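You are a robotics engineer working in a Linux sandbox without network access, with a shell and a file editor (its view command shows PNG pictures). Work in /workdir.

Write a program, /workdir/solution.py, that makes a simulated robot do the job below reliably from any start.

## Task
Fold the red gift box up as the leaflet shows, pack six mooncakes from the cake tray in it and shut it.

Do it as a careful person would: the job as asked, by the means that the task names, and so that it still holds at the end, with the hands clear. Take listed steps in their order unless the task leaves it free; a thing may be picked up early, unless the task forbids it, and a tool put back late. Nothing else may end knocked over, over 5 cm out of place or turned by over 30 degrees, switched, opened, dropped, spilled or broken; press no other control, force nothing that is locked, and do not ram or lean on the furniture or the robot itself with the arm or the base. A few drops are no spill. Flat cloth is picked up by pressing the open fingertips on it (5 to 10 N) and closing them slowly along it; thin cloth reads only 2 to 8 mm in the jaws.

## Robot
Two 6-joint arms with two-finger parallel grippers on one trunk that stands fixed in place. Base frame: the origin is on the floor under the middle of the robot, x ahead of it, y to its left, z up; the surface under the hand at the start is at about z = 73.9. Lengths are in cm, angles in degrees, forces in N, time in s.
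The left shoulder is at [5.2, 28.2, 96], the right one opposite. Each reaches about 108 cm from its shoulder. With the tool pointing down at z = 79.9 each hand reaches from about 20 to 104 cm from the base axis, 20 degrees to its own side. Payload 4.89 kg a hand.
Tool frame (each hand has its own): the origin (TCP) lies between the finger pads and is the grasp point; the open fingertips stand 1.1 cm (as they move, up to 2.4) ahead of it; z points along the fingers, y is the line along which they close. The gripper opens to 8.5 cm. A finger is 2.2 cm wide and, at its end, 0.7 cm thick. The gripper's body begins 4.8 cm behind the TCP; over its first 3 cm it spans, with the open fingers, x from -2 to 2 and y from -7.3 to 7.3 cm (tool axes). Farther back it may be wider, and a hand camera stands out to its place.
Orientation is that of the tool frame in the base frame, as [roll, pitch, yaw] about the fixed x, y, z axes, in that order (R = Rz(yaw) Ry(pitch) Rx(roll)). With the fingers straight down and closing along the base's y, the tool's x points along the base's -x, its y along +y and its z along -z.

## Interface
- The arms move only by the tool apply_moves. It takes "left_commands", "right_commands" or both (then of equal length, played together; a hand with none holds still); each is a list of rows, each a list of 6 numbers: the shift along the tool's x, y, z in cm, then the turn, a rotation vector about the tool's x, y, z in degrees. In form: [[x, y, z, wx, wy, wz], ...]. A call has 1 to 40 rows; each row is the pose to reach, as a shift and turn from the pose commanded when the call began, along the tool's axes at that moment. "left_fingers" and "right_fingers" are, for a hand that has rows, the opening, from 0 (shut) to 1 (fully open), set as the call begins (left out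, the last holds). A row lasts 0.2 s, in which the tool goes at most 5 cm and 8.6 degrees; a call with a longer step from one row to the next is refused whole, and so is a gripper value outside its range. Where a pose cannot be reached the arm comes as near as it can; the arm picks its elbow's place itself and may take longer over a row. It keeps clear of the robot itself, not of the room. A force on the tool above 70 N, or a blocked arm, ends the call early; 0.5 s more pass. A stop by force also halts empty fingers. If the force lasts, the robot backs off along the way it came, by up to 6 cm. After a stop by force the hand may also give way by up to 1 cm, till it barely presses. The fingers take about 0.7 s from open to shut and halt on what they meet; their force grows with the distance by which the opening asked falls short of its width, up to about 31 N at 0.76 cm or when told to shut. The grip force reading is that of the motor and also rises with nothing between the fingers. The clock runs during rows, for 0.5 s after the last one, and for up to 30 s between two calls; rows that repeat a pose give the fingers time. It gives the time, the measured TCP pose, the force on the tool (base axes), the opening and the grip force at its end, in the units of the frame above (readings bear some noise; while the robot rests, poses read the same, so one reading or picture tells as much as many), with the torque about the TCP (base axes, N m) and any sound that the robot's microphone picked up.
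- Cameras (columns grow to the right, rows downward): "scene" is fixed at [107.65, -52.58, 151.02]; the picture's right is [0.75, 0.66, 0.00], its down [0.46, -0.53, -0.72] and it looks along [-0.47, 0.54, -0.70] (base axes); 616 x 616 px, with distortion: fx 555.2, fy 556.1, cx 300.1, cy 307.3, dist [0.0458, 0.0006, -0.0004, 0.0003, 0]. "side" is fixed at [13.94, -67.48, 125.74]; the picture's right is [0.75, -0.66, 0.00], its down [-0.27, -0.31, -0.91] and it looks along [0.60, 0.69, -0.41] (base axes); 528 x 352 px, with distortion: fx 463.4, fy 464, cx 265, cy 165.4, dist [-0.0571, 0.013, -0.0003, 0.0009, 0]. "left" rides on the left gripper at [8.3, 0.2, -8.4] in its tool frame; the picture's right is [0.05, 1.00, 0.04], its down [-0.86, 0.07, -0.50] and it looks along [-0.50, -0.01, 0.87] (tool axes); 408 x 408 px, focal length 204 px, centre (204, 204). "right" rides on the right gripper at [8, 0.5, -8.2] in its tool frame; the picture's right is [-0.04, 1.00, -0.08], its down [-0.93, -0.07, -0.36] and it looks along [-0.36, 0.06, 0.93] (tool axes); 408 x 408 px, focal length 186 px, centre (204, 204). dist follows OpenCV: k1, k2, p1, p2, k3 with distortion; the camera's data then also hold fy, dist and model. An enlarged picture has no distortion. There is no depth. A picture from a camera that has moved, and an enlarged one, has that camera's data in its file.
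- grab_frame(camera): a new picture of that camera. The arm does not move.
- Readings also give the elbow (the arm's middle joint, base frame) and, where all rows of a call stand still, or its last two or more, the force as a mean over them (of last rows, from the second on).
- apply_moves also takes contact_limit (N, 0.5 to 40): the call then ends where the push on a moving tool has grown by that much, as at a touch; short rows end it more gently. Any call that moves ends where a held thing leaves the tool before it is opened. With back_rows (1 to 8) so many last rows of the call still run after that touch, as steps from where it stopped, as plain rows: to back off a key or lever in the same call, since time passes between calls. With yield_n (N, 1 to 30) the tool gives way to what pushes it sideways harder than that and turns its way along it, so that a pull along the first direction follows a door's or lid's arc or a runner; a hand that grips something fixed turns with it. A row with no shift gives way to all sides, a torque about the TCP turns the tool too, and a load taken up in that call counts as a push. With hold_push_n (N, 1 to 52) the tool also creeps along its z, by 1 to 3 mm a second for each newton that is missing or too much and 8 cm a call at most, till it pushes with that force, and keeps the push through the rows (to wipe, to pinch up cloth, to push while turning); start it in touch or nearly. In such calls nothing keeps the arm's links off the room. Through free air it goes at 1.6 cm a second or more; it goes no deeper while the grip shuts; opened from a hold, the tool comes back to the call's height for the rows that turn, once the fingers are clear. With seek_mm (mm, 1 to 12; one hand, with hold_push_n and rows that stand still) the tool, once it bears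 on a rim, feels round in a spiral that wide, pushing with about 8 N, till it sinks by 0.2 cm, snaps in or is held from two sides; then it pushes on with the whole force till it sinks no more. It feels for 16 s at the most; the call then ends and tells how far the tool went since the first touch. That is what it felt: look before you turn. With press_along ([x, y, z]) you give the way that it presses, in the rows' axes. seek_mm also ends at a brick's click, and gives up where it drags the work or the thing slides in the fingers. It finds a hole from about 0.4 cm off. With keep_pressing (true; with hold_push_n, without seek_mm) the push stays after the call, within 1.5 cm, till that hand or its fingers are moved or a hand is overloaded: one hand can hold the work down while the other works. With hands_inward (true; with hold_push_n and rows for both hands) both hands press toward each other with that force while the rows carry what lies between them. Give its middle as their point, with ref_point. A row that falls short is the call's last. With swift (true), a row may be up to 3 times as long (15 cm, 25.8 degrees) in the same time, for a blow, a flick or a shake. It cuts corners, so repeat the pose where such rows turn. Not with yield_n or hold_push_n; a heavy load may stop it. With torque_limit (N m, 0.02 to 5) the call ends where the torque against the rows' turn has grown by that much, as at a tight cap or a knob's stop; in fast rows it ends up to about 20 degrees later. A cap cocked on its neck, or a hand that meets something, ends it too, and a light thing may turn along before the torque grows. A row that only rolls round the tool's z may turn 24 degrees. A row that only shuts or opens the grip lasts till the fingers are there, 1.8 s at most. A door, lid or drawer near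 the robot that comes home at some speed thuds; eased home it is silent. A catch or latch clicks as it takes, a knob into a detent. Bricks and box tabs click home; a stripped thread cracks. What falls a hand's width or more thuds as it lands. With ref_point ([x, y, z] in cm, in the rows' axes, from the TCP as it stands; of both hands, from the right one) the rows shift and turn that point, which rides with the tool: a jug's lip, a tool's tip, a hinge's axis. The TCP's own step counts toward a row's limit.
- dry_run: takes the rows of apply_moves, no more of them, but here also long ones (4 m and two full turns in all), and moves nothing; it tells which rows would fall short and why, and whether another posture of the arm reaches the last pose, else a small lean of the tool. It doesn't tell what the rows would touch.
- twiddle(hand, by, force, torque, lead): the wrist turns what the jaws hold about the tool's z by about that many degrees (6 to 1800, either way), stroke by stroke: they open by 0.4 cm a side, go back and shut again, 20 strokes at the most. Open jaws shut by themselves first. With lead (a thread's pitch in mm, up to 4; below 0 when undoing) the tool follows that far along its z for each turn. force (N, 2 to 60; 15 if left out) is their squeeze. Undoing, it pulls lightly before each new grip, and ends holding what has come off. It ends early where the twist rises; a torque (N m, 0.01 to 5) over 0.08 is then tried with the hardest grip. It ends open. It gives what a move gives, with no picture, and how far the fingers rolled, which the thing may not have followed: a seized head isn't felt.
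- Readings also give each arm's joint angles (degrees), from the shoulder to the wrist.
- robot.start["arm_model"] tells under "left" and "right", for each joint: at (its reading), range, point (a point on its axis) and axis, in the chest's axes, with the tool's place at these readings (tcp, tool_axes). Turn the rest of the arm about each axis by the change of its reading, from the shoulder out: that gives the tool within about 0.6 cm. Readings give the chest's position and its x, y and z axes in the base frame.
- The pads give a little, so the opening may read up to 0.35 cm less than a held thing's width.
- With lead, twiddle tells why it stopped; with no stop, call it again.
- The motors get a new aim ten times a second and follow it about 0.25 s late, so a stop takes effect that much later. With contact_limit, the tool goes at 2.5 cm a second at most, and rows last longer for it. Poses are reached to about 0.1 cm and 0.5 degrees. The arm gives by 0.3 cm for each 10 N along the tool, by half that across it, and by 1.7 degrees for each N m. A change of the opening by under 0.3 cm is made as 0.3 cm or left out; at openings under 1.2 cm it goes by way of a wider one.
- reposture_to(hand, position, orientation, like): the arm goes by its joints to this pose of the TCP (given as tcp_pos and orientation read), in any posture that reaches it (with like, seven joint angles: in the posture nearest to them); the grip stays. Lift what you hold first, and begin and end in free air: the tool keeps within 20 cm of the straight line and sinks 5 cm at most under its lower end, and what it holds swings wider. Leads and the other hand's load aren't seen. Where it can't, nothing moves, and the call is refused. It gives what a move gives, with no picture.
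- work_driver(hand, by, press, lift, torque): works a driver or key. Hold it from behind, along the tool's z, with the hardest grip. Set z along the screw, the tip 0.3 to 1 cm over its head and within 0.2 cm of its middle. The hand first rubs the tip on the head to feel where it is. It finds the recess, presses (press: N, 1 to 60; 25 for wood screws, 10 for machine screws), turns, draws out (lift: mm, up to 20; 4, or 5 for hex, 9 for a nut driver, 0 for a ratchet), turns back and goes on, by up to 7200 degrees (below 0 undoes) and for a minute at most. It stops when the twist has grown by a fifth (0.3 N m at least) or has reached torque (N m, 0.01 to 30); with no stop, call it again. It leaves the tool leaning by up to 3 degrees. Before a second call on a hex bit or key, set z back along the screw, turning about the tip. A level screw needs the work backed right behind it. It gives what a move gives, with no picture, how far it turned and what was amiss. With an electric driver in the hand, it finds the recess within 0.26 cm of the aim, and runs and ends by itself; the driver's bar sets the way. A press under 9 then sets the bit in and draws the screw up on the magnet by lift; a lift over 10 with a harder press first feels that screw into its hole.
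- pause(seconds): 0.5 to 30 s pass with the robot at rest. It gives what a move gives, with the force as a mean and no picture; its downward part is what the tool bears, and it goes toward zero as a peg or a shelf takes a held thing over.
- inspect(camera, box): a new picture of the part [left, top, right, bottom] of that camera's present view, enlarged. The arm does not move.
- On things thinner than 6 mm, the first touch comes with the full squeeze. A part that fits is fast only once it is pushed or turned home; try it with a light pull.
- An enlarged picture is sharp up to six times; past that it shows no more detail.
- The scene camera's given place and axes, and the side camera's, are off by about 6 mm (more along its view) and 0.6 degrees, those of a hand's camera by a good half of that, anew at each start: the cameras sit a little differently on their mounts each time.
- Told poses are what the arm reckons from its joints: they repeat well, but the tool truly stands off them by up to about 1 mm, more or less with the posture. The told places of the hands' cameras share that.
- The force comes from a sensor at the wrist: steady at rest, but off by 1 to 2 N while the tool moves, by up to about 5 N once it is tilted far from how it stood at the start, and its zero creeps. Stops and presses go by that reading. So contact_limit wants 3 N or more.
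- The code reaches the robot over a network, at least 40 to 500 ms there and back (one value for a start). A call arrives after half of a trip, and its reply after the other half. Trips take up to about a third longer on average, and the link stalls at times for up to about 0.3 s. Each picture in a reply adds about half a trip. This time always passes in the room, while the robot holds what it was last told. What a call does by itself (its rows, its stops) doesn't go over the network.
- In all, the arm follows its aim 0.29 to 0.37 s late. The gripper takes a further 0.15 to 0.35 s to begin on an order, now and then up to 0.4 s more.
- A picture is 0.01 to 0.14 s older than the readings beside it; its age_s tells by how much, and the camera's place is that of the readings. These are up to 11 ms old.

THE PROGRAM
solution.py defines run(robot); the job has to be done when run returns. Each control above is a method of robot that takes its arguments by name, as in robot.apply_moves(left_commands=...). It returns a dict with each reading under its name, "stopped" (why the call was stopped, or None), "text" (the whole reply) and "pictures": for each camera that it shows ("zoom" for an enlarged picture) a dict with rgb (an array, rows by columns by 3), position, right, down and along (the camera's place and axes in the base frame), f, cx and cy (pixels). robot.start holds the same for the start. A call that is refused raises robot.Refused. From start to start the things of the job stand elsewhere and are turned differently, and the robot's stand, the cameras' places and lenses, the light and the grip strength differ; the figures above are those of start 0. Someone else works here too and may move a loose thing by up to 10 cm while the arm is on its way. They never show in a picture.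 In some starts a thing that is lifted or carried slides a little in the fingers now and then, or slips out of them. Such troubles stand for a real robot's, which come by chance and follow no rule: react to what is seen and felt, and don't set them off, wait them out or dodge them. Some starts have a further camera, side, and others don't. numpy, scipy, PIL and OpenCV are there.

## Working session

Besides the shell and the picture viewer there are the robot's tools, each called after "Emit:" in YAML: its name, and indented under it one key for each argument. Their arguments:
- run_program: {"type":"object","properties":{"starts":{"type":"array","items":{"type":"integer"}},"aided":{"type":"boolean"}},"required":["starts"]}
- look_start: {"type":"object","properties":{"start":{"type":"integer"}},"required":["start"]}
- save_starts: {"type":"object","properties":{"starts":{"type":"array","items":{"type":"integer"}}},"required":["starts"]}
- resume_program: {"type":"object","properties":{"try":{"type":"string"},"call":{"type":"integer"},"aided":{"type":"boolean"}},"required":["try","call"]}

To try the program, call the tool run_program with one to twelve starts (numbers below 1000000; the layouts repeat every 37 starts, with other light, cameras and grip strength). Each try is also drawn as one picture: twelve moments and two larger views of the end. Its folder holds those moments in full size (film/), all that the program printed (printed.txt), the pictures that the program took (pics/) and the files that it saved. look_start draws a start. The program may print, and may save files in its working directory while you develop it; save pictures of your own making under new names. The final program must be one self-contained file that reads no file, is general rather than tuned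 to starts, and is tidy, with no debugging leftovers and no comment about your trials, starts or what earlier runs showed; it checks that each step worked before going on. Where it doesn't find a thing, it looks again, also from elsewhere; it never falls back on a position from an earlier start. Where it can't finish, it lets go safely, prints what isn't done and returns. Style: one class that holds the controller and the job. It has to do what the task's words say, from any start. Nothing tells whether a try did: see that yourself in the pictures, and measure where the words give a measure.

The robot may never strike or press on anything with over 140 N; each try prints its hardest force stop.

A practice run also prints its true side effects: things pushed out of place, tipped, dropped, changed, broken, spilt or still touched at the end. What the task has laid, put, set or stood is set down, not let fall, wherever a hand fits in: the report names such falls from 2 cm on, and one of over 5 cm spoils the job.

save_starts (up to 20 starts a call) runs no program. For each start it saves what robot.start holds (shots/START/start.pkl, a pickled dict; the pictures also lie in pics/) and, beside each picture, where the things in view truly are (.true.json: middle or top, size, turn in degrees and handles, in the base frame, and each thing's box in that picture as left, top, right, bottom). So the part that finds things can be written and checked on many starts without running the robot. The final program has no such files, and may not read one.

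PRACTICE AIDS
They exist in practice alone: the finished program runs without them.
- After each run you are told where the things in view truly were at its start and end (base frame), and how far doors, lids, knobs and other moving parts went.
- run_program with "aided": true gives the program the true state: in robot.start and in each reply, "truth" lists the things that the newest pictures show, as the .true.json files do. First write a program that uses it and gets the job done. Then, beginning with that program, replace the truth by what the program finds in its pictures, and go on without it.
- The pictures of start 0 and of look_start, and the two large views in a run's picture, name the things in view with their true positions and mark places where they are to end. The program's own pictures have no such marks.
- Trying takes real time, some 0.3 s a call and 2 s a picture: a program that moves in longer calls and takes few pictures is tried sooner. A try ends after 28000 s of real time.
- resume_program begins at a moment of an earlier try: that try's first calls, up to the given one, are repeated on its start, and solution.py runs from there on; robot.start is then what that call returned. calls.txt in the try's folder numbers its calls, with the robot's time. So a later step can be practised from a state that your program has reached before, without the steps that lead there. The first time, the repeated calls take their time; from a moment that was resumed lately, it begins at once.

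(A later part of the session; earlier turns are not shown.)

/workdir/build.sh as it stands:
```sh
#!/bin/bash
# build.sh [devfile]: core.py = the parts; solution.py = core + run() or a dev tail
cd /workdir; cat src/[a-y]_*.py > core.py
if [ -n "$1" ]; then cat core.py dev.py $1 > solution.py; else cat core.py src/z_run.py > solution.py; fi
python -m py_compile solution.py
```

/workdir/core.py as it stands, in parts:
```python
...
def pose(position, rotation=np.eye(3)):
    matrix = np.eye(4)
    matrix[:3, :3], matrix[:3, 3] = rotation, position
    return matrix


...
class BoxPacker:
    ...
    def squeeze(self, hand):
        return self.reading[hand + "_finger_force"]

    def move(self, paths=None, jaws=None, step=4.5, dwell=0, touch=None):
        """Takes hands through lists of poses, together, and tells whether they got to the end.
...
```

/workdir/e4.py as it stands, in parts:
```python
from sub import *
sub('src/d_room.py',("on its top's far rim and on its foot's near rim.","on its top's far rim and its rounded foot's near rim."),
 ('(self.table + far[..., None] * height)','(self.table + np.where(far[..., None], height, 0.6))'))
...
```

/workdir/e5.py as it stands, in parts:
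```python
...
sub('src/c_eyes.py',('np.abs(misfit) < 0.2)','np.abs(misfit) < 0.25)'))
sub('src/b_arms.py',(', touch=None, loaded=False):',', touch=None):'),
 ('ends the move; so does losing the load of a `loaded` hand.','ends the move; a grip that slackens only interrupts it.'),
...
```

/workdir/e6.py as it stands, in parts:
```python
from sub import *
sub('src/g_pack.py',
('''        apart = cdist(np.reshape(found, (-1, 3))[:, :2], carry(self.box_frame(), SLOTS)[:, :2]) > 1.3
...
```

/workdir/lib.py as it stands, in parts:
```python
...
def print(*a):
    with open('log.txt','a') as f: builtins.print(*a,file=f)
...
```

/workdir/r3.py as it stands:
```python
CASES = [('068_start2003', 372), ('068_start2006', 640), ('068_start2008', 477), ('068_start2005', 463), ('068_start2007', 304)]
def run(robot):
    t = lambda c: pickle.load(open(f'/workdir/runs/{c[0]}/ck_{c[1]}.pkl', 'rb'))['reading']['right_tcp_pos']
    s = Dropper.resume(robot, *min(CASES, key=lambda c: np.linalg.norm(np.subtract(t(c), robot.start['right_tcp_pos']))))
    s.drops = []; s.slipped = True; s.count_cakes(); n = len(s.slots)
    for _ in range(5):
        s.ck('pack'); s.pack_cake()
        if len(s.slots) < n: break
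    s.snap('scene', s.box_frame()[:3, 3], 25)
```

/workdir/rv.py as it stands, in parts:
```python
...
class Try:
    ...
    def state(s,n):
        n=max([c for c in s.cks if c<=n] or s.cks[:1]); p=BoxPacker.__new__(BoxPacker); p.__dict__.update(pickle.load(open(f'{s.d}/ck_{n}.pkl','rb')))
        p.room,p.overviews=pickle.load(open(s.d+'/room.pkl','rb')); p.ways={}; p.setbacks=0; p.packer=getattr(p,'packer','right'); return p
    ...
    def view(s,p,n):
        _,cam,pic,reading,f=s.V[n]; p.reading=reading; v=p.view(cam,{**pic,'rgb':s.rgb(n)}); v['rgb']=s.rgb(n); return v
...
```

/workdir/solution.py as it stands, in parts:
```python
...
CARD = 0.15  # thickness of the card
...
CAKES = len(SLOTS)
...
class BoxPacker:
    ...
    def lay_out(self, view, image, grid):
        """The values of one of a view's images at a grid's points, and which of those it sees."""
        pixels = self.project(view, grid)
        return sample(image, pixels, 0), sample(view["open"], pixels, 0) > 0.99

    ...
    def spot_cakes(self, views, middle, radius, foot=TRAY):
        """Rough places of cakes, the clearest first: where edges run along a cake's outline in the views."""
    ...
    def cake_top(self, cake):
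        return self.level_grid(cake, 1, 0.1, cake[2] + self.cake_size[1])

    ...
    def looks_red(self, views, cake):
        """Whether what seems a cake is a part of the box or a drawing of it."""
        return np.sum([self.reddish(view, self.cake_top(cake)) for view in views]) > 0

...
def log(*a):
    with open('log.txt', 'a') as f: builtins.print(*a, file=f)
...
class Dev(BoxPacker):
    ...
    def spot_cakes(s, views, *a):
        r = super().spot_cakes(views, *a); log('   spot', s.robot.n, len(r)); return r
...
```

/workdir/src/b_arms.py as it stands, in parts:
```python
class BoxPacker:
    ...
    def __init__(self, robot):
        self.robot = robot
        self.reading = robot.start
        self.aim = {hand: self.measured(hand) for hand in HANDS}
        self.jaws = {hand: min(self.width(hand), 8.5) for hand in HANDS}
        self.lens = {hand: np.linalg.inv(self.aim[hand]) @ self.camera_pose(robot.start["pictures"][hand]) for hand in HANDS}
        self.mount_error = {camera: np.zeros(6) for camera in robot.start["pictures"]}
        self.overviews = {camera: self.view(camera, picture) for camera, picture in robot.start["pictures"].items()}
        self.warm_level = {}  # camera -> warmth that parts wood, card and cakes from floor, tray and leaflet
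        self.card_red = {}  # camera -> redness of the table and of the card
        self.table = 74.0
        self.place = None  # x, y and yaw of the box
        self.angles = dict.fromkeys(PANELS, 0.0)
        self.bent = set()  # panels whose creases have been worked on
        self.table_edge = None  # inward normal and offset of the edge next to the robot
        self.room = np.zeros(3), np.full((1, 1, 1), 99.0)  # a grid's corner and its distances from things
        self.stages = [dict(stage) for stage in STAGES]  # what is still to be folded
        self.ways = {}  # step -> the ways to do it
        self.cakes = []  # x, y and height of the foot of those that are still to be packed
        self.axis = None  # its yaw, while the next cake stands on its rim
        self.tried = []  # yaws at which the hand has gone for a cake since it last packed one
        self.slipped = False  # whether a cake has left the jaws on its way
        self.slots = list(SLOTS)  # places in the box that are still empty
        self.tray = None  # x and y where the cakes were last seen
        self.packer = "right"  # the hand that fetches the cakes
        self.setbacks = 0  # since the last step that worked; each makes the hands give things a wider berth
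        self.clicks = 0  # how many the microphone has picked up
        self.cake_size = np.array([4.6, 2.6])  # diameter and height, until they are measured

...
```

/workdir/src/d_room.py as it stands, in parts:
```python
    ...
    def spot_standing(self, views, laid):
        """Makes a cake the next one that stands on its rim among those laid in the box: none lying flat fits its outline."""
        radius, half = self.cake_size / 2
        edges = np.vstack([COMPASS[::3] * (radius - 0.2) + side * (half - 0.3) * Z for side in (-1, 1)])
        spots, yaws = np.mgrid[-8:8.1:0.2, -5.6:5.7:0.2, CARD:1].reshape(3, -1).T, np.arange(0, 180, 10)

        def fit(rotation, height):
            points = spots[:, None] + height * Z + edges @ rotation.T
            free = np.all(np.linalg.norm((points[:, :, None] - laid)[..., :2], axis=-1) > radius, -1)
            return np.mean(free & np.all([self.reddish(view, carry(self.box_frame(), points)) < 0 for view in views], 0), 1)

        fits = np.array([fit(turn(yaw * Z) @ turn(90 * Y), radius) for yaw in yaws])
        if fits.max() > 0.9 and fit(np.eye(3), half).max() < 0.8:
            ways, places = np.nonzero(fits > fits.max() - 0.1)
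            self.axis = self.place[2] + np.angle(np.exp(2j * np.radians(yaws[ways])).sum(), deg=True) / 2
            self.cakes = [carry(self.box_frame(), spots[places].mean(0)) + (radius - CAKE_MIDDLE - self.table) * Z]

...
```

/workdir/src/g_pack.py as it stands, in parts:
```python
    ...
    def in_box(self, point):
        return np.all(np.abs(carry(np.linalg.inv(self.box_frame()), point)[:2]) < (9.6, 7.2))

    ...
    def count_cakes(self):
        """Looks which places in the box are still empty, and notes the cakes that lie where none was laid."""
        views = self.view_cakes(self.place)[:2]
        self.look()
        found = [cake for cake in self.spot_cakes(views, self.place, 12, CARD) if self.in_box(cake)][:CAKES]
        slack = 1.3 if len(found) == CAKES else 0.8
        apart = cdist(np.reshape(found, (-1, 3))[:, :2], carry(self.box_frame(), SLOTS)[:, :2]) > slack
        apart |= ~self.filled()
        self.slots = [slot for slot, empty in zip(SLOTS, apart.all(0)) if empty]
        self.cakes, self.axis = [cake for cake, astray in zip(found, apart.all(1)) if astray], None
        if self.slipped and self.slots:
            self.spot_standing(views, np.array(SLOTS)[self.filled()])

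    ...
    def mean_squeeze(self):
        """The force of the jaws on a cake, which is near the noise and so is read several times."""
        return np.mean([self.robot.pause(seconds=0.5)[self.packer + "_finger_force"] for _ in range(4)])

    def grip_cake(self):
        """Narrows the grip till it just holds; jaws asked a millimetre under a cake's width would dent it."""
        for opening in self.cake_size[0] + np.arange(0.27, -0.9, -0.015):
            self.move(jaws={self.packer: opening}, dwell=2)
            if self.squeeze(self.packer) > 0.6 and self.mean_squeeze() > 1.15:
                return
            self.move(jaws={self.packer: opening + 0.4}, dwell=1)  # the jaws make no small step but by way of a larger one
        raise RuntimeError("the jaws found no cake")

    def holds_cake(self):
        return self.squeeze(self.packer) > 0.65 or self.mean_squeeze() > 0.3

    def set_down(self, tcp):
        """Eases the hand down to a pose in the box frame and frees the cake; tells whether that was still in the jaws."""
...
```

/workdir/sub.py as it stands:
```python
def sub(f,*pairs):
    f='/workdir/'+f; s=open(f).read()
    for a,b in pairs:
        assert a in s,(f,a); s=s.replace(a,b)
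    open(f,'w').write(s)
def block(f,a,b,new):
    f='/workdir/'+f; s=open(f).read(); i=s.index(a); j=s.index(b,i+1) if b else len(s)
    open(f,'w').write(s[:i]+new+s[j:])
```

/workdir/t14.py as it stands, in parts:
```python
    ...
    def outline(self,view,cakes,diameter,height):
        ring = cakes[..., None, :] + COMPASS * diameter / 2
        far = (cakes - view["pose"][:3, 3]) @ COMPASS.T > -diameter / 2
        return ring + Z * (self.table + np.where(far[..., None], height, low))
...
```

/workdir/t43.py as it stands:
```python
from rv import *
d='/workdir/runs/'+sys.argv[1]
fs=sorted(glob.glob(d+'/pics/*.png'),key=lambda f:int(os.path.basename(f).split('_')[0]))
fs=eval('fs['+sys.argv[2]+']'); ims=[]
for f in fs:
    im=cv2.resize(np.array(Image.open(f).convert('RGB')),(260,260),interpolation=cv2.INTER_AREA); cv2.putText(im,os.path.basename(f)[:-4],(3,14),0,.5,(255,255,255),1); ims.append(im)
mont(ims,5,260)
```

Emit:
resume_program:
  try: "068_start2006"
  call: 640
  aided: true

```text
start 2006: the program crashed; ended at 1203 s after 11 calls; force stops 0; side effects: mc box left side is still touched; mooncake was let fall 4 cm into its place; picture: runs/074_start2006/film.png
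truly, at the start (base frame, cm): red gift box middle [66.8, 36.0, 73.8], turned 38.0 degrees; mooncake middle [74.1, 3.1, 75.4], turned 17.0 degrees; red gift box inside top [66.8, 36.1, 73.9], turned 38.0 degrees; mooncake middle [70.8, -5.1, 75.4], turned 92.0 degrees; mooncake middle [66.9, 7.2, 75.4], turned 125.0 degrees; mooncake middle [77.7, -5.4, 75.4], turned 113.0 degrees; mooncake middle [73.2, 11.0, 75.4], turned -46.0 degrees; mooncake middle [67.9, 0.6, 75.4], turned 102.0 degrees; red gift box left side middle [57.2, 28.5, 73.8], turned to 0.0 degrees (shut 90.0, open 0.0); red gift box back wall middle [60.8, 43.8, 73.8], turned to -0.0 degrees (shut 90.0, open 0.0); red gift box front wall middle [72.9, 28.3, 73.8], turned to -0.0 degrees (shut 90.0, open 0.0); red gift box left back ear middle [51.2, 36.2, 73.8], turned to 0.0 degrees (shut 90.0, open 0.0); red gift box left front ear middle [63.3, 20.7, 73.8], turned to -0.0 degrees (shut 90.0, open 0.0); red gift box wall top middle [74.6, 26.0, 73.8], turned to -0.0 degrees (shut 90.0, open 0.0); red gift box inner wall middle [76.3, 23.8, 73.8], turned to -0.0 degrees (shut 90.0, open 0.0); red gift box right side middle [76.5, 43.5, 73.8], turned to 0.0 degrees (shut 90.0, open 0.0)
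truly, at the end (base frame, cm): red gift box middle [66.3, 25.9, 73.8], turned 28.0 degrees; mooncake middle [69.9, 30.9, 75.2], turned -32.0 degrees; red gift box inside top [66.2, 26.1, 73.9], turned 28.0 degrees; mooncake middle [72.5, 26.1, 75.2], turned 124.0 degrees; mooncake middle [65.1, 28.3, 75.2], turned 117.0 degrees; mooncake middle [67.7, 23.5, 75.2], turned 101.0 degrees; mooncake middle [60.3, 25.6, 75.2], turned 110.0 degrees; mooncake middle [63.8, 19.2, 76.3], turned 26.0 degrees; red gift box left front ear middle [63.7, 16.6, 76.4], turned to 89.6 degrees (shut 90.0, open 0.0); red gift box wall top middle [69.6, 19.8, 79.0], turned to 90.3 degrees (shut 90.0, open 0.0); red gift box inner wall middle [69.5, 20.0, 76.4], turned to 88.9 degrees (shut 90.0, open 0.0); red gift box front wall middle [69.7, 19.6, 76.4], turned to 89.5 degrees (shut 90.0, open 0.0); red gift box left side middle [57.8, 21.4, 76.4], turned to 89.3 degrees (shut 90.0, open 0.0); red gift box left back ear middle [57.0, 28.7, 76.4], turned to 92.1 degrees (shut 90.0, open 0.0); red gift box right front ear middle [75.5, 23.0, 76.4], turned to 89.6 degrees (shut 90.0, open 0.0); red gift box lid flap middle [54.7, 47.5, 84.8], turned to 47.8 degrees (shut 90.0, open 0.0)
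truly, parts that move: red gift box left side turns from 90 (shut) to 0 (open) degrees: 0 at the start, 0 to 157.3 on the way, 89.3 at the end; red gift box back wall turns from 90 (shut) to 0 (open) degrees: -0 at the start, -0.2 to 29.6 on the way, 28.5 at the end; red gift box front wall turns from 90 (shut) to 0 (open) degrees: -0 at the start, -0 to 90.5 on the way, 89.5 at the end; red gift box left back ear turns from 90 (shut) to 0 (open) degrees: 0 at the start, -49.2 to 169.6 on the way, 92.1 at the end; red gift box left front ear turns from 90 (shut) to 0 (open) degrees: -0 at the start, -49.2 to 170.9 on the way, 89.6 at the end; red gift box wall top turns from 90 (shut) to 0 (open) degrees: -0 at the start, -0 to 102.1 on the way, 90.3 at the end; red gift box inner wall turns from 90 (shut) to 0 (open) degrees: -0 at the start, -0 to 106.8 on the way, 88.9 at the end; red gift box right side turns from 90 (shut) to 0 (open) degrees: 0 at the start, 0 to 155.6 on the way, 89.4 at the end
Traceback (most recent call last):
  File "solution.py", line 1618, in run
    s.ck('pack'); s.pack_cake()
                  ~~~~~~~~~~~^^
  File "solution.py", line 1410, in pack_cake
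    quarters = self.pick_cake(self.cakes.pop(0), yaw, lean)
  File "solution.py", line 1576, in pick_cake
    log('   pick', a[0], a[1:], s.axis); r = super().pick_cake(*a)
                                             ~~~~~~~~~~~~~~~~~^^^^
  File "solution.py", line 1326, in pick_cake
    raise RuntimeError("the fingers met something beside a cake")
RuntimeError: the fingers met something beside a cake
```

Emit:
resume_program:
  try: "068_start2007"
  call: 304
  aided: true

```text
start 2007: the program ran to its end; ended at 972 s after 279 calls; force stops 0; side effects: none; picture: runs/075_start2007/film.png
truly, at the start (base frame, cm): red gift box middle [71.4, -17.3, 74.0], turned -10.0 degrees; mooncake middle [69.2, -39.9, 75.7], turned -98.0 degrees; red gift box inside top [71.5, -17.2, 74.1], turned -10.0 degrees; mooncake middle [69.1, -46.7, 75.6], turned 73.0 degrees; mooncake middle [82.8, -43.9, 75.7], turned 155.0 degrees; mooncake middle [80.8, -51.5, 75.6], turned 59.0 degrees; mooncake middle [74.7, -47.0, 75.6], turned 39.0 degrees; mooncake middle [76.0, -41.1, 75.7], turned -155.0 degrees; red gift box left back ear middle [61.1, -5.7, 74.0], turned to 0.0 degrees (shut 90.0, open 0.0); red gift box left lid wing middle [63.6, 3.9, 74.0], turned to 0.0 degrees (shut 90.0, open 0.0); red gift box left side middle [59.4, -15.3, 74.0], turned to -0.0 degrees (shut 90.0, open 0.0); red gift box back wall middle [73.1, -7.6, 74.0], turned to 0.0 degrees (shut 90.0, open 0.0); red gift box lid middle [74.7, 1.7, 74.0], turned to 0.0 degrees (shut 90.0, open 0.0); red gift box left front ear middle [57.8, -25.0, 74.0], turned to -0.0 degrees (shut 90.0, open 0.0); red gift box lid flap middle [76.2, 10.6, 74.0], turned to 0.0 degrees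 (shut 90.0, open 0.0); red gift box front wall middle [69.8, -27.0, 74.0], turned to -0.0 degrees (shut 90.0, open 0.0)
truly, at the end (base frame, cm): red gift box middle [70.0, -8.5, 74.0], turned -11.0 degrees; mooncake middle [71.0, -33.1, 75.7], turned -106.0 degrees; red gift box inside top [70.0, -8.4, 74.1], turned -11.0 degrees; mooncake middle [69.1, -46.6, 75.6], turned 73.0 degrees; mooncake middle [82.7, -43.9, 75.6], turned 155.0 degrees; mooncake middle [80.8, -51.4, 75.6], turned 59.0 degrees; mooncake middle [74.7, -46.9, 75.6], turned 39.0 degrees; mooncake middle [76.0, -41.1, 75.6], turned -155.0 degrees; red gift box wall top middle [68.7, -15.4, 79.2], turned to 93.7 degrees (shut 90.0, open 0.0); red gift box inner wall middle [68.8, -15.1, 76.6], turned to 85.5 degrees (shut 90.0, open 0.0); red gift box front wall middle [68.7, -15.6, 76.6], turned to 89.5 degrees (shut 90.0, open 0.0); red gift box right side middle [79.5, -10.3, 76.6], turned to 89.7 degrees (shut 90.0, open 0.0); red gift box right front ear middle [75.3, -16.6, 76.6], turned to 89.6 degrees (shut 90.0, open 0.0); red gift box left front ear middle [62.1, -14.2, 76.6], turned to 89.6 degrees (shut 90.0, open 0.0); red gift box left side middle [60.6, -6.7, 76.6], turned to 89.7 degrees (shut 90.0, open 0.0); red gift box right back ear middle [78.0, -3.0, 76.6], turned to 91.2 degrees (shut 90.0, open 0.0)
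truly, parts that move: red gift box left back ear turns from 90 (shut) to 0 (open) degrees: 0 at the start, -45 to 171.1 on the way, 92.4 at the end; red gift box left lid wing turns from 90 (shut) to 0 (open) degrees: 0 at the start, 0 to 172 on the way, 91.4 at the end; red gift box left side turns from 90 (shut) to 0 (open) degrees: -0 at the start, -0 to 156.1 on the way, 89.7 at the end; red gift box back wall turns from 90 (shut) to 0 (open) degrees: 0 at the start, -0.1 to 29.1 on the way, 29.1 at the end; red gift box lid turns from 90 (shut) to 0 (open) degrees: 0 at the start, -0.4 to 9.3 on the way, -0.4 at the end; red gift box left front ear turns from 90 (shut) to 0 (open) degrees: -0 at the start, -45.1 to 170.4 on the way, 89.6 at the end; red gift box lid flap turns from 90 (shut) to 0 (open) degrees: 0 at the start, 0 to 159.8 on the way, 48.8 at the end; red gift box front wall turns from 90 (shut) to 0 (open) degrees: -0 at the start, -0 to 90.5 on the way, 89.5 at the end
```

```bash
cd /workdir && cp final_v4.py solution.py; for r in 073_start2005 074_start2006 075_start2007; do echo $r; grep -v -E "look|spot|== " runs/$r/log.txt | cut -c1-150; done; grep DROPPED runs/068_start2007/log.txt | cut -c1-130; python t43.py 075_start2007 -12: | tail -2
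```

```text
073_start2005
   count: empty 3 astray [array([66.89, -2.09,  0.15])]
   pick [66.89 -2.09  0.15] (np.int64(60), 0) None
   cakes [[-0.03, 0.25]] [4.42 2.3 ] [4.5, 4.5, 2.5]
   pattern 0.069
   cakes [[0.07, 0.38]] [4.42 2.3 ] [4.5, 4.5, 2.5]
   pattern 0.08
   grip right 4.32 1.4 [ 0.   -2.6   0.15] -45.0 lean 0
074_start2006
   count: empty 1 astray [array([63.74, 19.25,  1.33])]
   pick [63.74 19.25  1.33] (-55, 0) 118.1697654445613
   STOP 651 stopped in row 2 (right hand): the force on the tool changed by as much as was asked; the commanded pose now lies on the row's lin
075_start2007
   count: empty 6 astray []
   cakes [[-0.06, 0.04], [0.05, 0.01], [0.03, 0.02], [-0.07, -0.01], [-0.01, 0.07], [0.04, -0.02]] [4.11 2.52] [4.2, 4.2, 2.7]
   pick [ 71.14 -33.02   0.4 ] (np.int64(30), 0) None
   cakes [[-0.1, -0.06]] [4.11 2.52] [4.2, 4.2, 2.7]
   pattern 0.072
   cakes [[-0.02, -0.01]] [4.11 2.52] [4.2, 4.2, 2.7]
   pattern 0.075
   grip right 4.24 1.6 [5.4  2.8  0.15] 45.0 lean 0
   SLIP
   count: empty 6 astray []
   cakes [[-0.08, 0.02], [0.03, 0.01], [0.0, 0.01], [-0.01, 0.02], [-0.06, -0.01], [-0.03, -0.08]] [4.09 2.53] [4.2, 4.2, 2.7]
   pick [ 71.17 -33.08   0.4 ] (np.int64(90), 0) None
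   cakes [[-0.08, -0.12]] [4.09 2.53] [4.2, 4.2, 2.7]
   pattern 0.065
   cakes [[-0.12, -0.13]] [4.09 2.53] [4.2, 4.2, 2.7]
   pattern 0.076
   grip right 4.12 1.3 [5.4  2.8  0.15] 45.0 lean 0
   SLIP
   count: empty 6 astray []
   cakes [[-0.09, 0.01], [-0.0, 0.02], [0.01, 0.07], [-0.05, 0.05], [-0.06, 0.01], [0.0, -0.06]] [4.1  2.53] [4.2, 4.2, 2.7]
   pick [ 71.1  -33.06   0.4 ] (np.int64(-30), 0) None
   cakes [[0.08, 0.1]] [4.1  2.53] [4.2, 4.2, 2.7]
   pattern 0.063
   cakes [[-0.0, -0.01]] [4.1  2.53] [4.2, 4.2, 2.7]
   pattern 0.08
   grip right 4.41 1.4 [5.4  2.8  0.15] 45.0 lean 0
   SLIP
   count: empty 6 astray []
   cakes [[-0.02, 0.02], [0.01, 0.0], [0.02, 0.02], [-0.04, 0.02], [-0.1, 0.01], [-0.03, 0.0]] [4.06 2.61] [4.2, 4.2, 2.7]
   pick [ 71.07 -33.1    0.4 ] (np.int64(30), 0) None
   cakes [[-0.15, 0.0]] [4.06 2.61] [4.2, 4.2, 2.7]
   pattern 0.073
   cakes [[-0.08, -0.04]] [4.06 2.61] [4.2, 4.2, 2.7]
   pattern 0.075
   grip right 4.24 1.2 [5.4  2.8  0.15] 45.0 lean 0
   SLIP
   count: empty 6 astray []
   cakes [[0.03, 0.03], [0.02, 0.02], [0.03, 0.03], [-0.02, 0.02], [-0.07, 0.01], [-0.05, -0.01]] [4.09 2.53] [4.2, 4.2, 2.7]
   pick [ 71.15 -33.11   0.4 ] (np.int64(90), 0) None
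   cakes [[-0.12, -0.1]] [4.09 2.53] [4.2, 4.2, 2.7]
   pattern 0.063
   cakes [[-0.14, -0.07]] [4.09 2.53] [4.2, 4.2, 2.7]
   pattern 0.076
   grip right 4.16 0.9 [5.4  2.8  0.15] 45.0 lean 0
   SLIP
   count: empty 6 astray []
   DROPPED at -24.0 [([5.3, -23.8, 1.8], {'tilt': 16, 'foot_top_z': [73.8, 77.6]}), ([5.8, -37.5, 1.7], {'tilt': 0, 'foot_top_z': 
   DROPPED at -2.0 [([5.7, -23.9, 1.8], {'tilt': 16, 'foot_top_z': [73.8, 77.6]}), ([6.0, -37.4, 1.7], {'tilt': 0, 'foot_top_z': [
```

View /workdir/v/m.png

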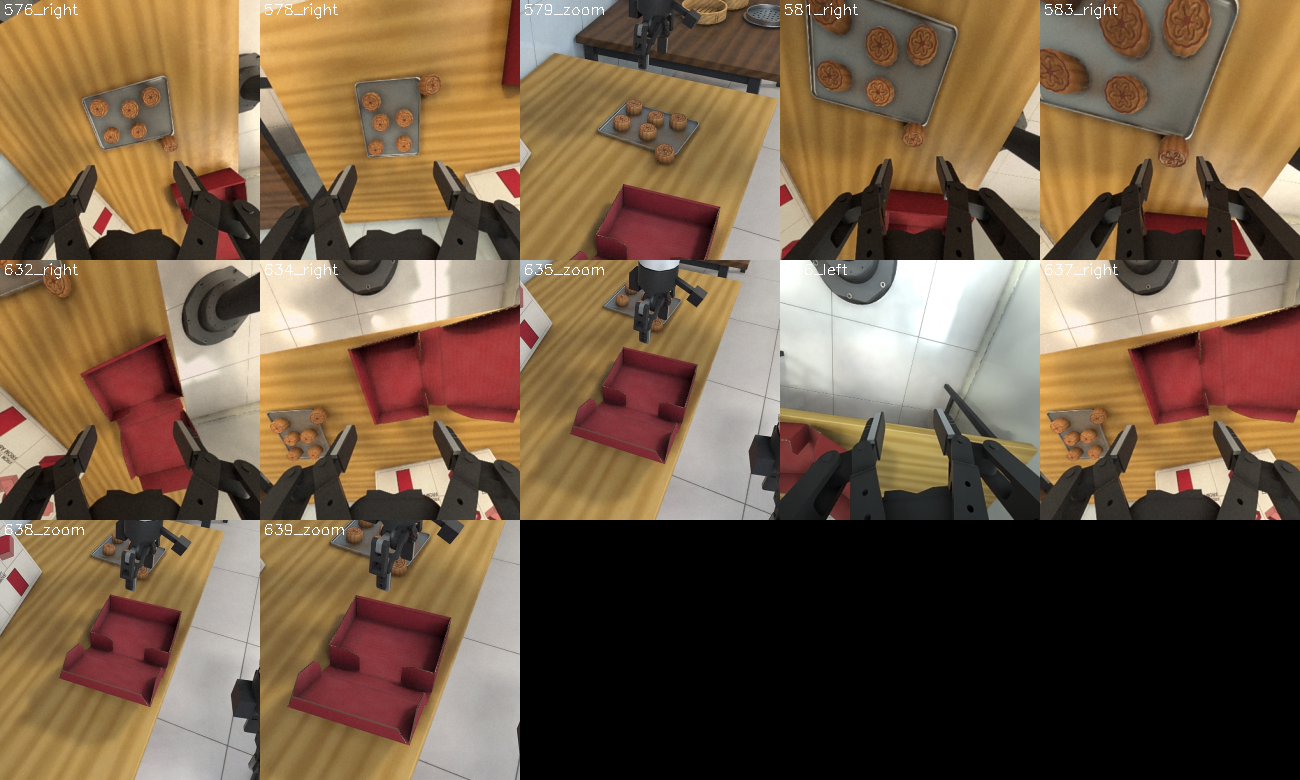

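```bash
cd /workdir && grep -E "grip_cake|lay_cake|pick_cake" runs/075_start2007/moves.txt | awk '{ $1=""; print }' | sed -E 's/l\[[^]]*\] F\[[^]]*\] w[0-9.\/]*//' | head -44 | cut -c1-90
```

```text
 320 pick_cake  r[ 5.3 -23.8 4.1] F[ 1. -0. 1.] w5.24/0.0
 322 pick_cake  r[ 5.4 -23.7 1.1] F[ 1. -0. -0.] w5.24/0.2
 323 grip_cake  r[ 5.4 -23.7 1.1] F[ 1. -0. 0.] w4.45/0.0
 324 grip_cake  r[ 5.4 -23.7 1.1] F[ 1. -0. 0.] w4.85/0.1
 325 grip_cake  r[ 5.4 -23.7 1.1] F[ 1. -0. 0.] w4.31/0.0
 326 grip_cake  r[ 5.4 -23.7 1.1] F[ 1. -0. 0.] w4.71/0.0
 327 grip_cake  r[ 5.4 -23.7 1.1] F[ 1. -0. 0.] w4.31/0.0
 328 grip_cake  r[ 5.4 -23.7 1.1] F[ 1. -0. 0.] w4.71/0.0
 329 grip_cake  r[ 5.4 -23.7 1.1] F[ 1. -0. 0.] w4.31/0.0
 330 grip_cake  r[ 5.4 -23.7 1.1] F[ 1. -0. 0.] w4.71/0.0
 331 grip_cake  r[ 5.4 -23.7 1.1] F[ 1. -0. 0.] w4.31/0.0
 332 grip_cake  r[ 5.4 -23.7 1.1] F[ 1. -0. 0.] w4.71/0.0
 333 grip_cake  r[ 5.4 -23.7 1.1] F[ 1. -0. 0.] w4.31/0.1
 334 grip_cake  r[ 5.4 -23.7 1.1] F[ 1. -0. 0.] w4.71/0.1
 335 grip_cake  r[ 5.4 -23.7 1.1] F[ 1. -0. 0.] w4.31/0.1
 336 grip_cake  r[ 5.4 -23.7 1.1] F[ 1. -0. 0.] w4.71/0.1
 337 grip_cake  r[ 5.4 -23.7 1.2] F[ 1. -0. 0.] w4.28/0.4
 338 grip_cake  r[ 5.4 -23.7 1.2] F[ 1. -0. 0.] w4.64/0.1
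 339 grip_cake  r[ 5.4 -23.7 1.2] F[ 1. -0. 0.] w4.28/1.1
 344 grip_cake  r[ 5.4 -23.7 1.2] F[ 1. -0. 0.] w4.67/0.1
 345 grip_cake  r[ 5.4 -23.7 1.2] F[ 1. -0. 0.] w4.28/0.6
 346 grip_cake  r[ 5.4 -23.7 1.1] F[ 1. -0. 0.] w4.67/0.0
 347 grip_cake  r[ 5.4 -23.7 1.1] F[ 1. -0. 0.] w4.31/0.3
 348 grip_cake  r[ 5.4 -23.7 1.1] F[ 1. -0. 0.] w4.6/0.0
 349 grip_cake  r[ 5.4 -23.7 1.1] F[ 1. -0. 0.] w4.24/1.6
 354 lay_cake  r[5.3 2.8 4.7] F[ 0. -0. 0.] w4.2/0.0
 376 pick_cake  r[ 5.6 -23.8 4.1] F[ 0. -0. 1.] w5.21/0.1
 378 pick_cake  r[ 5.5 -23.8 1.1] F[ 0. -0. 0.] w5.21/0.1
 379 grip_cake  r[ 5.5 -23.8 1.1] F[ 0. -0. 0.] w4.41/0.1
 380 grip_cake  r[ 5.5 -23.8 1.1] F[ 0. -0. 0.] w4.81/0.0
 381 grip_cake  r[ 5.5 -23.8 1.1] F[ 0. -0. 0.] w4.41/0.1
 382 grip_cake  r[ 5.5 -23.8 1.1] F[ 0. -1. 0.] w4.81/0.1
 383 grip_cake  r[ 5.5 -23.8 1.1] F[ 0. -1. 0.] w4.28/0.0
 384 grip_cake  r[ 5.5 -23.8 1.1] F[ 0. -1. 0.] w4.81/0.0
 385 grip_cake  r[ 5.5 -23.8 1.1] F[ 0. -1. 0.] w4.28/0.0
 386 grip_cake  r[ 5.5 -23.8 1.1] F[ 0. -1. 0.] w4.67/0.1
 387 grip_cake  r[ 5.5 -23.8 1.1] F[ 0. -1. 0.] w4.28/0.0
 388 grip_cake  r[ 5.5 -23.8 1.1] F[ 0. -1. 0.] w4.67/0.0
 389 grip_cake  r[ 5.5 -23.8 1.1] F[ 0. -1. 0.] w4.28/0.0
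 390 grip_cake  r[ 5.5 -23.8 1.1] F[ 0. -1. 0.] w4.67/0.0
 391 grip_cake  r[ 5.5 -23.8 1.1] F[ 0. -1. 0.] w4.28/0.1
 392 grip_cake  r[ 5.5 -23.8 1.1] F[ 0. -1. 0.] w4.67/0.0
 393 grip_cake  r[ 5.5 -23.8 1.1] F[ 0. -1. 0.] w4.28/0.0
 394 grip_cake  r[ 5.5 -23.8 1.1] F[ 0. -1. 0.] w4.67/0.1
```

```bash
cd /workdir && python - <<'E'
from sub import *
block('src/g_pack.py','    def grip_cake(self):','    def holds_cake','''    def grip_cake(self):
        """Narrows the grip till it just bears the cake, and lifts that a little; a millimetre more would dent it."""
        hand, grasp = self.packer, self.aim[self.packer]
        for opening in self.cake_size[0] + np.arange(0.27, -0.9, -0.015):
            self.move(jaws={hand: opening}, dwell=2)
            if self.squeeze(hand) > 0.6 and self.mean_squeeze() > 1.15:
                self.move({hand: [pose(Z) @ grasp]}, step=0.5)
                if self.mean_squeeze() > 0.6:
                    return
            self.move({hand: [grasp]}, {hand: opening + 0.4}, dwell=1)  # the jaws make a small step only after a larger one
        raise RuntimeError("the jaws found no cake")

''')
sub('src/g_pack.py',('''                if self.mean_squeeze() > 0.6:
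                    return
            self.move({hand: [grasp]}, {hand: opening + 0.4}, dwell=1)''','''                if self.mean_squeeze() > 0.6:
                    return
                self.move({hand: [grasp]}, step=0.5)
            self.move(jaws={hand: opening + 0.4}, dwell=1)'''))
E
./build.sh; awk 'length>130' src/*.py; python mock.py 19; cat drop.py r3.py > tail.py; ./build.sh tail.py
```

```text
19 222 480 5 | 
```

Emit:
resume_program:
  try: "068_start2007"
  call: 304
  aided: true

```text
start 2007: the program ran to its end; ended at 805 s after 179 calls; force stops 0; side effects: none; picture: runs/076_start2007/film.png
truly, at the start (base frame, cm): red gift box middle [71.4, -17.3, 74.0], turned -10.0 degrees; mooncake middle [69.2, -39.9, 75.7], turned -98.0 degrees; red gift box inside top [71.5, -17.2, 74.1], turned -10.0 degrees; mooncake middle [69.1, -46.7, 75.6], turned 73.0 degrees; mooncake middle [82.8, -43.9, 75.7], turned 155.0 degrees; mooncake middle [80.8, -51.5, 75.6], turned 59.0 degrees; mooncake middle [74.7, -47.0, 75.6], turned 39.0 degrees; mooncake middle [76.0, -41.1, 75.7], turned -155.0 degrees; red gift box left back ear middle [61.1, -5.7, 74.0], turned to 0.0 degrees (shut 90.0, open 0.0); red gift box left lid wing middle [63.6, 3.9, 74.0], turned to 0.0 degrees (shut 90.0, open 0.0); red gift box left side middle [59.4, -15.3, 74.0], turned to -0.0 degrees (shut 90.0, open 0.0); red gift box back wall middle [73.1, -7.6, 74.0], turned to 0.0 degrees (shut 90.0, open 0.0); red gift box lid middle [74.7, 1.7, 74.0], turned to 0.0 degrees (shut 90.0, open 0.0); red gift box left front ear middle [57.8, -25.0, 74.0], turned to -0.0 degrees (shut 90.0, open 0.0); red gift box lid flap middle [76.2, 10.6,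 74.0], turned to 0.0 degrees (shut 90.0, open 0.0); red gift box front wall middle [69.8, -27.0, 74.0], turned to -0.0 degrees (shut 90.0, open 0.0)
truly, at the end (base frame, cm): red gift box middle [70.0, -8.5, 74.0], turned -11.0 degrees; mooncake middle [76.3, -6.8, 75.4], turned -2.0 degrees; red gift box inside top [70.0, -8.4, 74.1], turned -11.0 degrees; mooncake middle [69.1, -46.6, 75.6], turned 73.0 degrees; mooncake middle [82.8, -43.9, 75.6], turned 155.0 degrees; mooncake middle [80.8, -51.4, 75.6], turned 59.0 degrees; mooncake middle [74.7, -46.9, 75.6], turned 39.0 degrees; mooncake middle [76.0, -41.1, 75.6], turned -155.0 degrees; red gift box right back ear middle [78.0, -3.0, 76.6], turned to 91.2 degrees (shut 90.0, open 0.0); red gift box right side middle [79.5, -10.3, 76.6], turned to 89.7 degrees (shut 90.0, open 0.0); red gift box wall top middle [68.7, -15.4, 79.2], turned to 93.7 degrees (shut 90.0, open 0.0); red gift box right front ear middle [75.3, -16.6, 76.6], turned to 89.6 degrees (shut 90.0, open 0.0); red gift box back wall middle [71.8, 0.8, 75.2], turned to 28.7 degrees (shut 90.0, open 0.0); red gift box inner wall middle [68.8, -15.1, 76.6], turned to 85.5 degrees (shut 90.0, open 0.0); red gift box front wall middle [68.7, -15.6, 76.6], turned to 89.5 degrees (shut 90.0, open 0.0); red gift box right lid wing middle [82.2, 6.7, 81.7], turned to 91.4 degrees (shut 90.0, open 0.0)
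truly, parts that move: red gift box left back ear turns from 90 (shut) to 0 (open) degrees: 0 at the start, 0 to 92.4 on the way, 92.4 at the end; red gift box left lid wing turns from 90 (shut) to 0 (open) degrees: 0 at the start, 0 to 91.4 on the way, 91.4 at the end; red gift box left side turns from 90 (shut) to 0 (open) degrees: -0 at the start, -0 to 89.7 on the way, 89.7 at the end; red gift box back wall turns from 90 (shut) to 0 (open) degrees: 0 at the start, 0 to 29.1 on the way, 28.7 at the end; red gift box lid turns from 90 (shut) to 0 (open) degrees: 0 at the start, -0.4 to 0 on the way, -0.4 at the end; red gift box left front ear turns from 90 (shut) to 0 (open) degrees: -0 at the start, -0 to 89.6 on the way, 89.6 at the end; red gift box lid flap turns from 90 (shut) to 0 (open) degrees: 0 at the start, 0 to 48.8 on the way, 48.8 at the end; red gift box front wall turns from 90 (shut) to 0 (open) degrees: -0 at the start, -0 to 89.5 on the way, 89.5 at the end
```

```bash
cd /workdir && cp final_v4.py solution.py; r=$(ls runs | tail -1); echo $r; grep -v -E "look|spot|== |cakes|pattern" runs/$r/log.txt | cut -c1-150; grep -E "grip_cake|lay_cake|set_down" runs/$r/moves.txt | sed -E 's/.* r\[ *[-0-9.]+ +[-0-9.]+ +([-0-9.]+) *\].* w/\1 /' | tr '\n' ';' | cut -c1-1500
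```

```text
076_start2007
   count: empty 6 astray [array([62.37, -1.68,  0.15])]
   pick [62.37 -1.68  0.15] (np.int64(30), 0) None
   SLIP? cake gone 314
   count: empty 6 astray []
   pick [ 71.16 -33.07   0.4 ] (np.int64(90), 0) None
   grip right 4.08 0.7 [5.4  2.8  0.15] 45.0 lean 0
   SLIP
   count: empty 6 astray []
   pick [ 71.36 -28.98   0.4 ] (np.int64(-30), 0) None
   grip right 4.12 1.7 [5.4  2.8  0.15] 45.0 lean 0
1.1 4.31/0.1;1.1 4.71/0.1;1.1 4.31/0.2;1.1 4.71/0.1;1.1 4.31/0.1;1.1 4.71/0.0;1.1 4.31/0.0;1.1 4.71/0.1;1.1 4.31/0.0;1.1 4.71/0.0;1.1 4.31/0.0;1.1 4.71/0.0;1.1 4.24/0.0;1.1 4.64/0.0;1.1 4.24/0.0;1.1 4.64/0.1;1.1 4.24/0.0;1.1 4.64/0.0;1.1 4.24/0.0;1.1 4.64/0.1;1.1 4.24/0.0;1.1 4.64/0.0;1.1 4.24/0.0;1.1 4.64/0.0;1.1 4.16/0.2;1.1 4.56/0.0;1.1 4.16/0.1;1.1 4.56/0.0;1.1 4.2/0.2;1.1 4.56/0.0;1.1 4.2/0.1;1.1 4.6/0.2;1.1 4.12/1.4;1.1 4.52/0.1;1.1 4.16/0.9;1.1 4.56/0.0;1.1 4.12/2.2;2.1 4.08/0.7;4.7 4.05/0.1;4.7 5.04/0.0;1.1 4.31/0.1;1.2 4.71/0.0;1.2 4.31/0.1;1.2 4.71/0.1;1.2 4.31/0.0;1.2 4.71/0.1;1.2 4.31/0.1;1.2 4.71/0.1;1.2 4.31/0.1;1.2 4.71/0.2;1.2 4.24/0.0;1.2 4.64/0.1;1.2 4.24/0.1;1.2 4.64/0.1;1.2 4.24/0.1;1.2 4.64/0.1;1.2 4.24/0.1;1.2 4.64/0.0;1.2 4.24/0.0;1.2 4.64/0.1;1.2 4.24/0.0;1.2 4.64/0.1;1.2 4.24/0.0;1.2 4.64/0.1;1.2 4.16/0.9;1.1 4.56/0.1;1.2 4.16/0.9;1.2 4.56/0.0;1.1 4.2/0.4;1.2 4.56/0.1;1.2 4.2/0.8;1.2 4.56/0.1;1.2 4.12/1.1;1.2 4.52/0.1;1.2 4.16/0.5;1.2 4.52/0.0;1.2 4.12/1.7;2.1 4.12/1.7;4.7 4.12/1.4;2.5 4.12/1.8;1. 4.12/1.7;0.9 5.0/0.1;
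```

```bash
cd /workdir && python - <<'E'
from sub import *
sub('src/g_pack.py',('if self.mean_squeeze() > 0.6:','if self.mean_squeeze() > 0.9:'),
('''        found = [cake for cake in self.spot_cakes(views, self.place, 12, CARD) if self.in_box(cake)][:CAKES]
''','''        found = [cake for cake in self.spot_cakes(views, self.place, 12, CARD)
                 if self.in_box(cake) and not self.looks_red(views, cake)][:CAKES]
'''))
E
./build.sh; awk 'length>130' src/*.py; python mock.py 19; cp final_v4.py solution.py
cat > t51.py <<'E'
from rv import *
out=[]
for run in sys.argv[1:]:
    try:
        T=Try(run); L=open(T.d+'/log.txt').read().split('\n')
        i=max(i for i,l in enumerate(L) if l.startswith('   count: empty 0'))
    except Exception as e: continue
    n=int(next(x for x in L[i::-1] if x.startswith('   spot')).split()[1])
    p=T.state(n+1); ks=[k for k in sorted(T.V) if k<=n]
    ks=[k for k in ks if T.V[k][1]==p.packer][-3:-1]
    views=[T.view(p,k) for k in ks]
    found=[c for c in p.spot_cakes(views,p.place,12,CARD) if p.in_box(c)]
    t,c=p.card_red[p.packer]
    share=[np.mean([np.median(p.lay_out(v,v['red'],p.cake_top(k))[0]) for v in views]) for k in found]
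    share=(np.array(share)-t)/(c-t)
    print(run[9:],len(found),sum(not p.looks_red(views,k) for k in found),share[:6].max().round(2),share[6:],end=' | ')
E
python t51.py $(cd runs; ls -d 050_* 051_* 068_*)
```

```text
19 222 480 4 | 20 6 6 0.36 [] | 21 6 6 0.25 [] | 22 6 6 0.12 [] | 23 6 6 0.25 [] | 25 6 6 -0.09 [] | 26 6 6 0.04 [] | 27 6 6 0.28 [] | 28 6 6 0.04 [] | 30 6 6 -0.36 [] | 31 6 6 0.44 [] | 39 6 6 0.07 [] | 42 6 6 0.19 [] | 45 6 6 0.07 [] | 58 6 6 0.36 [] | 59 6 6 0.27 [] | 61 6 6 0.12 [] | 63 6 6 0.02 [] | 64 6 6 0.25 [] | 66 6 6 0.42 [] | 68 6 6 0.28 [] | 2000 6 6 0.02 [] | 2001 6 6 0.27 [] | 2002 6 6 0.13 [] | 2004 6 6 0.03 [] | 2009 6 6 0.03 [] | 
```

```bash
cd /workdir && python - <<'E'
from sub import *
sub('src/d_room.py',('''"""Makes a cake the next one that stands on its rim among those laid in the box: none lying flat fits its outline."""''',
'''"""Notes a fallen cake that stands on its rim among those laid in the box; no lying cake fits its outline."""'''))
sub('src/b_arms.py',('# its yaw, while the next cake stands on its rim',"# yaw of the next cake's axis, if that cake stands on its rim"))
E
./build.sh; cp solution.py final_v5.py; md5sum solution.py; awk 'length>130' solution.py; sed -n '/def pack_cake/,/the job$/p' solution.py; tail -4 solution.py; python -m pyflakes solution.py 2>&1 | head
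```

```text
f5ce806f8b7587137a43f9ed3585fe39  solution.py
    def pack_cake(self):
        """Takes one cake to an empty place, and looks into the box after a slip or a setback and after the last one."""
        ways = self.packing_ways()
        (index,), _ = self.rate(ways, [self.place])
        self.packer = ways[index][0].hand
        if self.setbacks and not self.cakes:
            self.count_cakes()
        if not self.cakes:
            self.find_cakes()
        self.order_cakes()
        slot = self.slots[0]
        yaw, lean, _ = self.grasp_for(self.cakes[0], slot)
        self.tried.append(yaw)
        quarters = self.pick_cake(self.cakes.pop(0), yaw, lean)
        if quarters:
            if spot := self.turning_spot():
                return self.turn_over(*spot, lean, quarters)
            print("There is no room to turn a fallen cake face up; it is packed as it lies.")
        laid = quarters is not None and self.lay_cake(slot, slot_yaw(slot), lean)
        if laid:
            self.slots, self.tried = self.slots[1:], []
        self.withdraw()
        if laid and self.slots:
            self.look()
        else:
            self.count_cakes()

    # ---------------------------------------------------------------- the job


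def run(robot):
    BoxPacker(robot).run()
python3.13: No module named pyflakes
```

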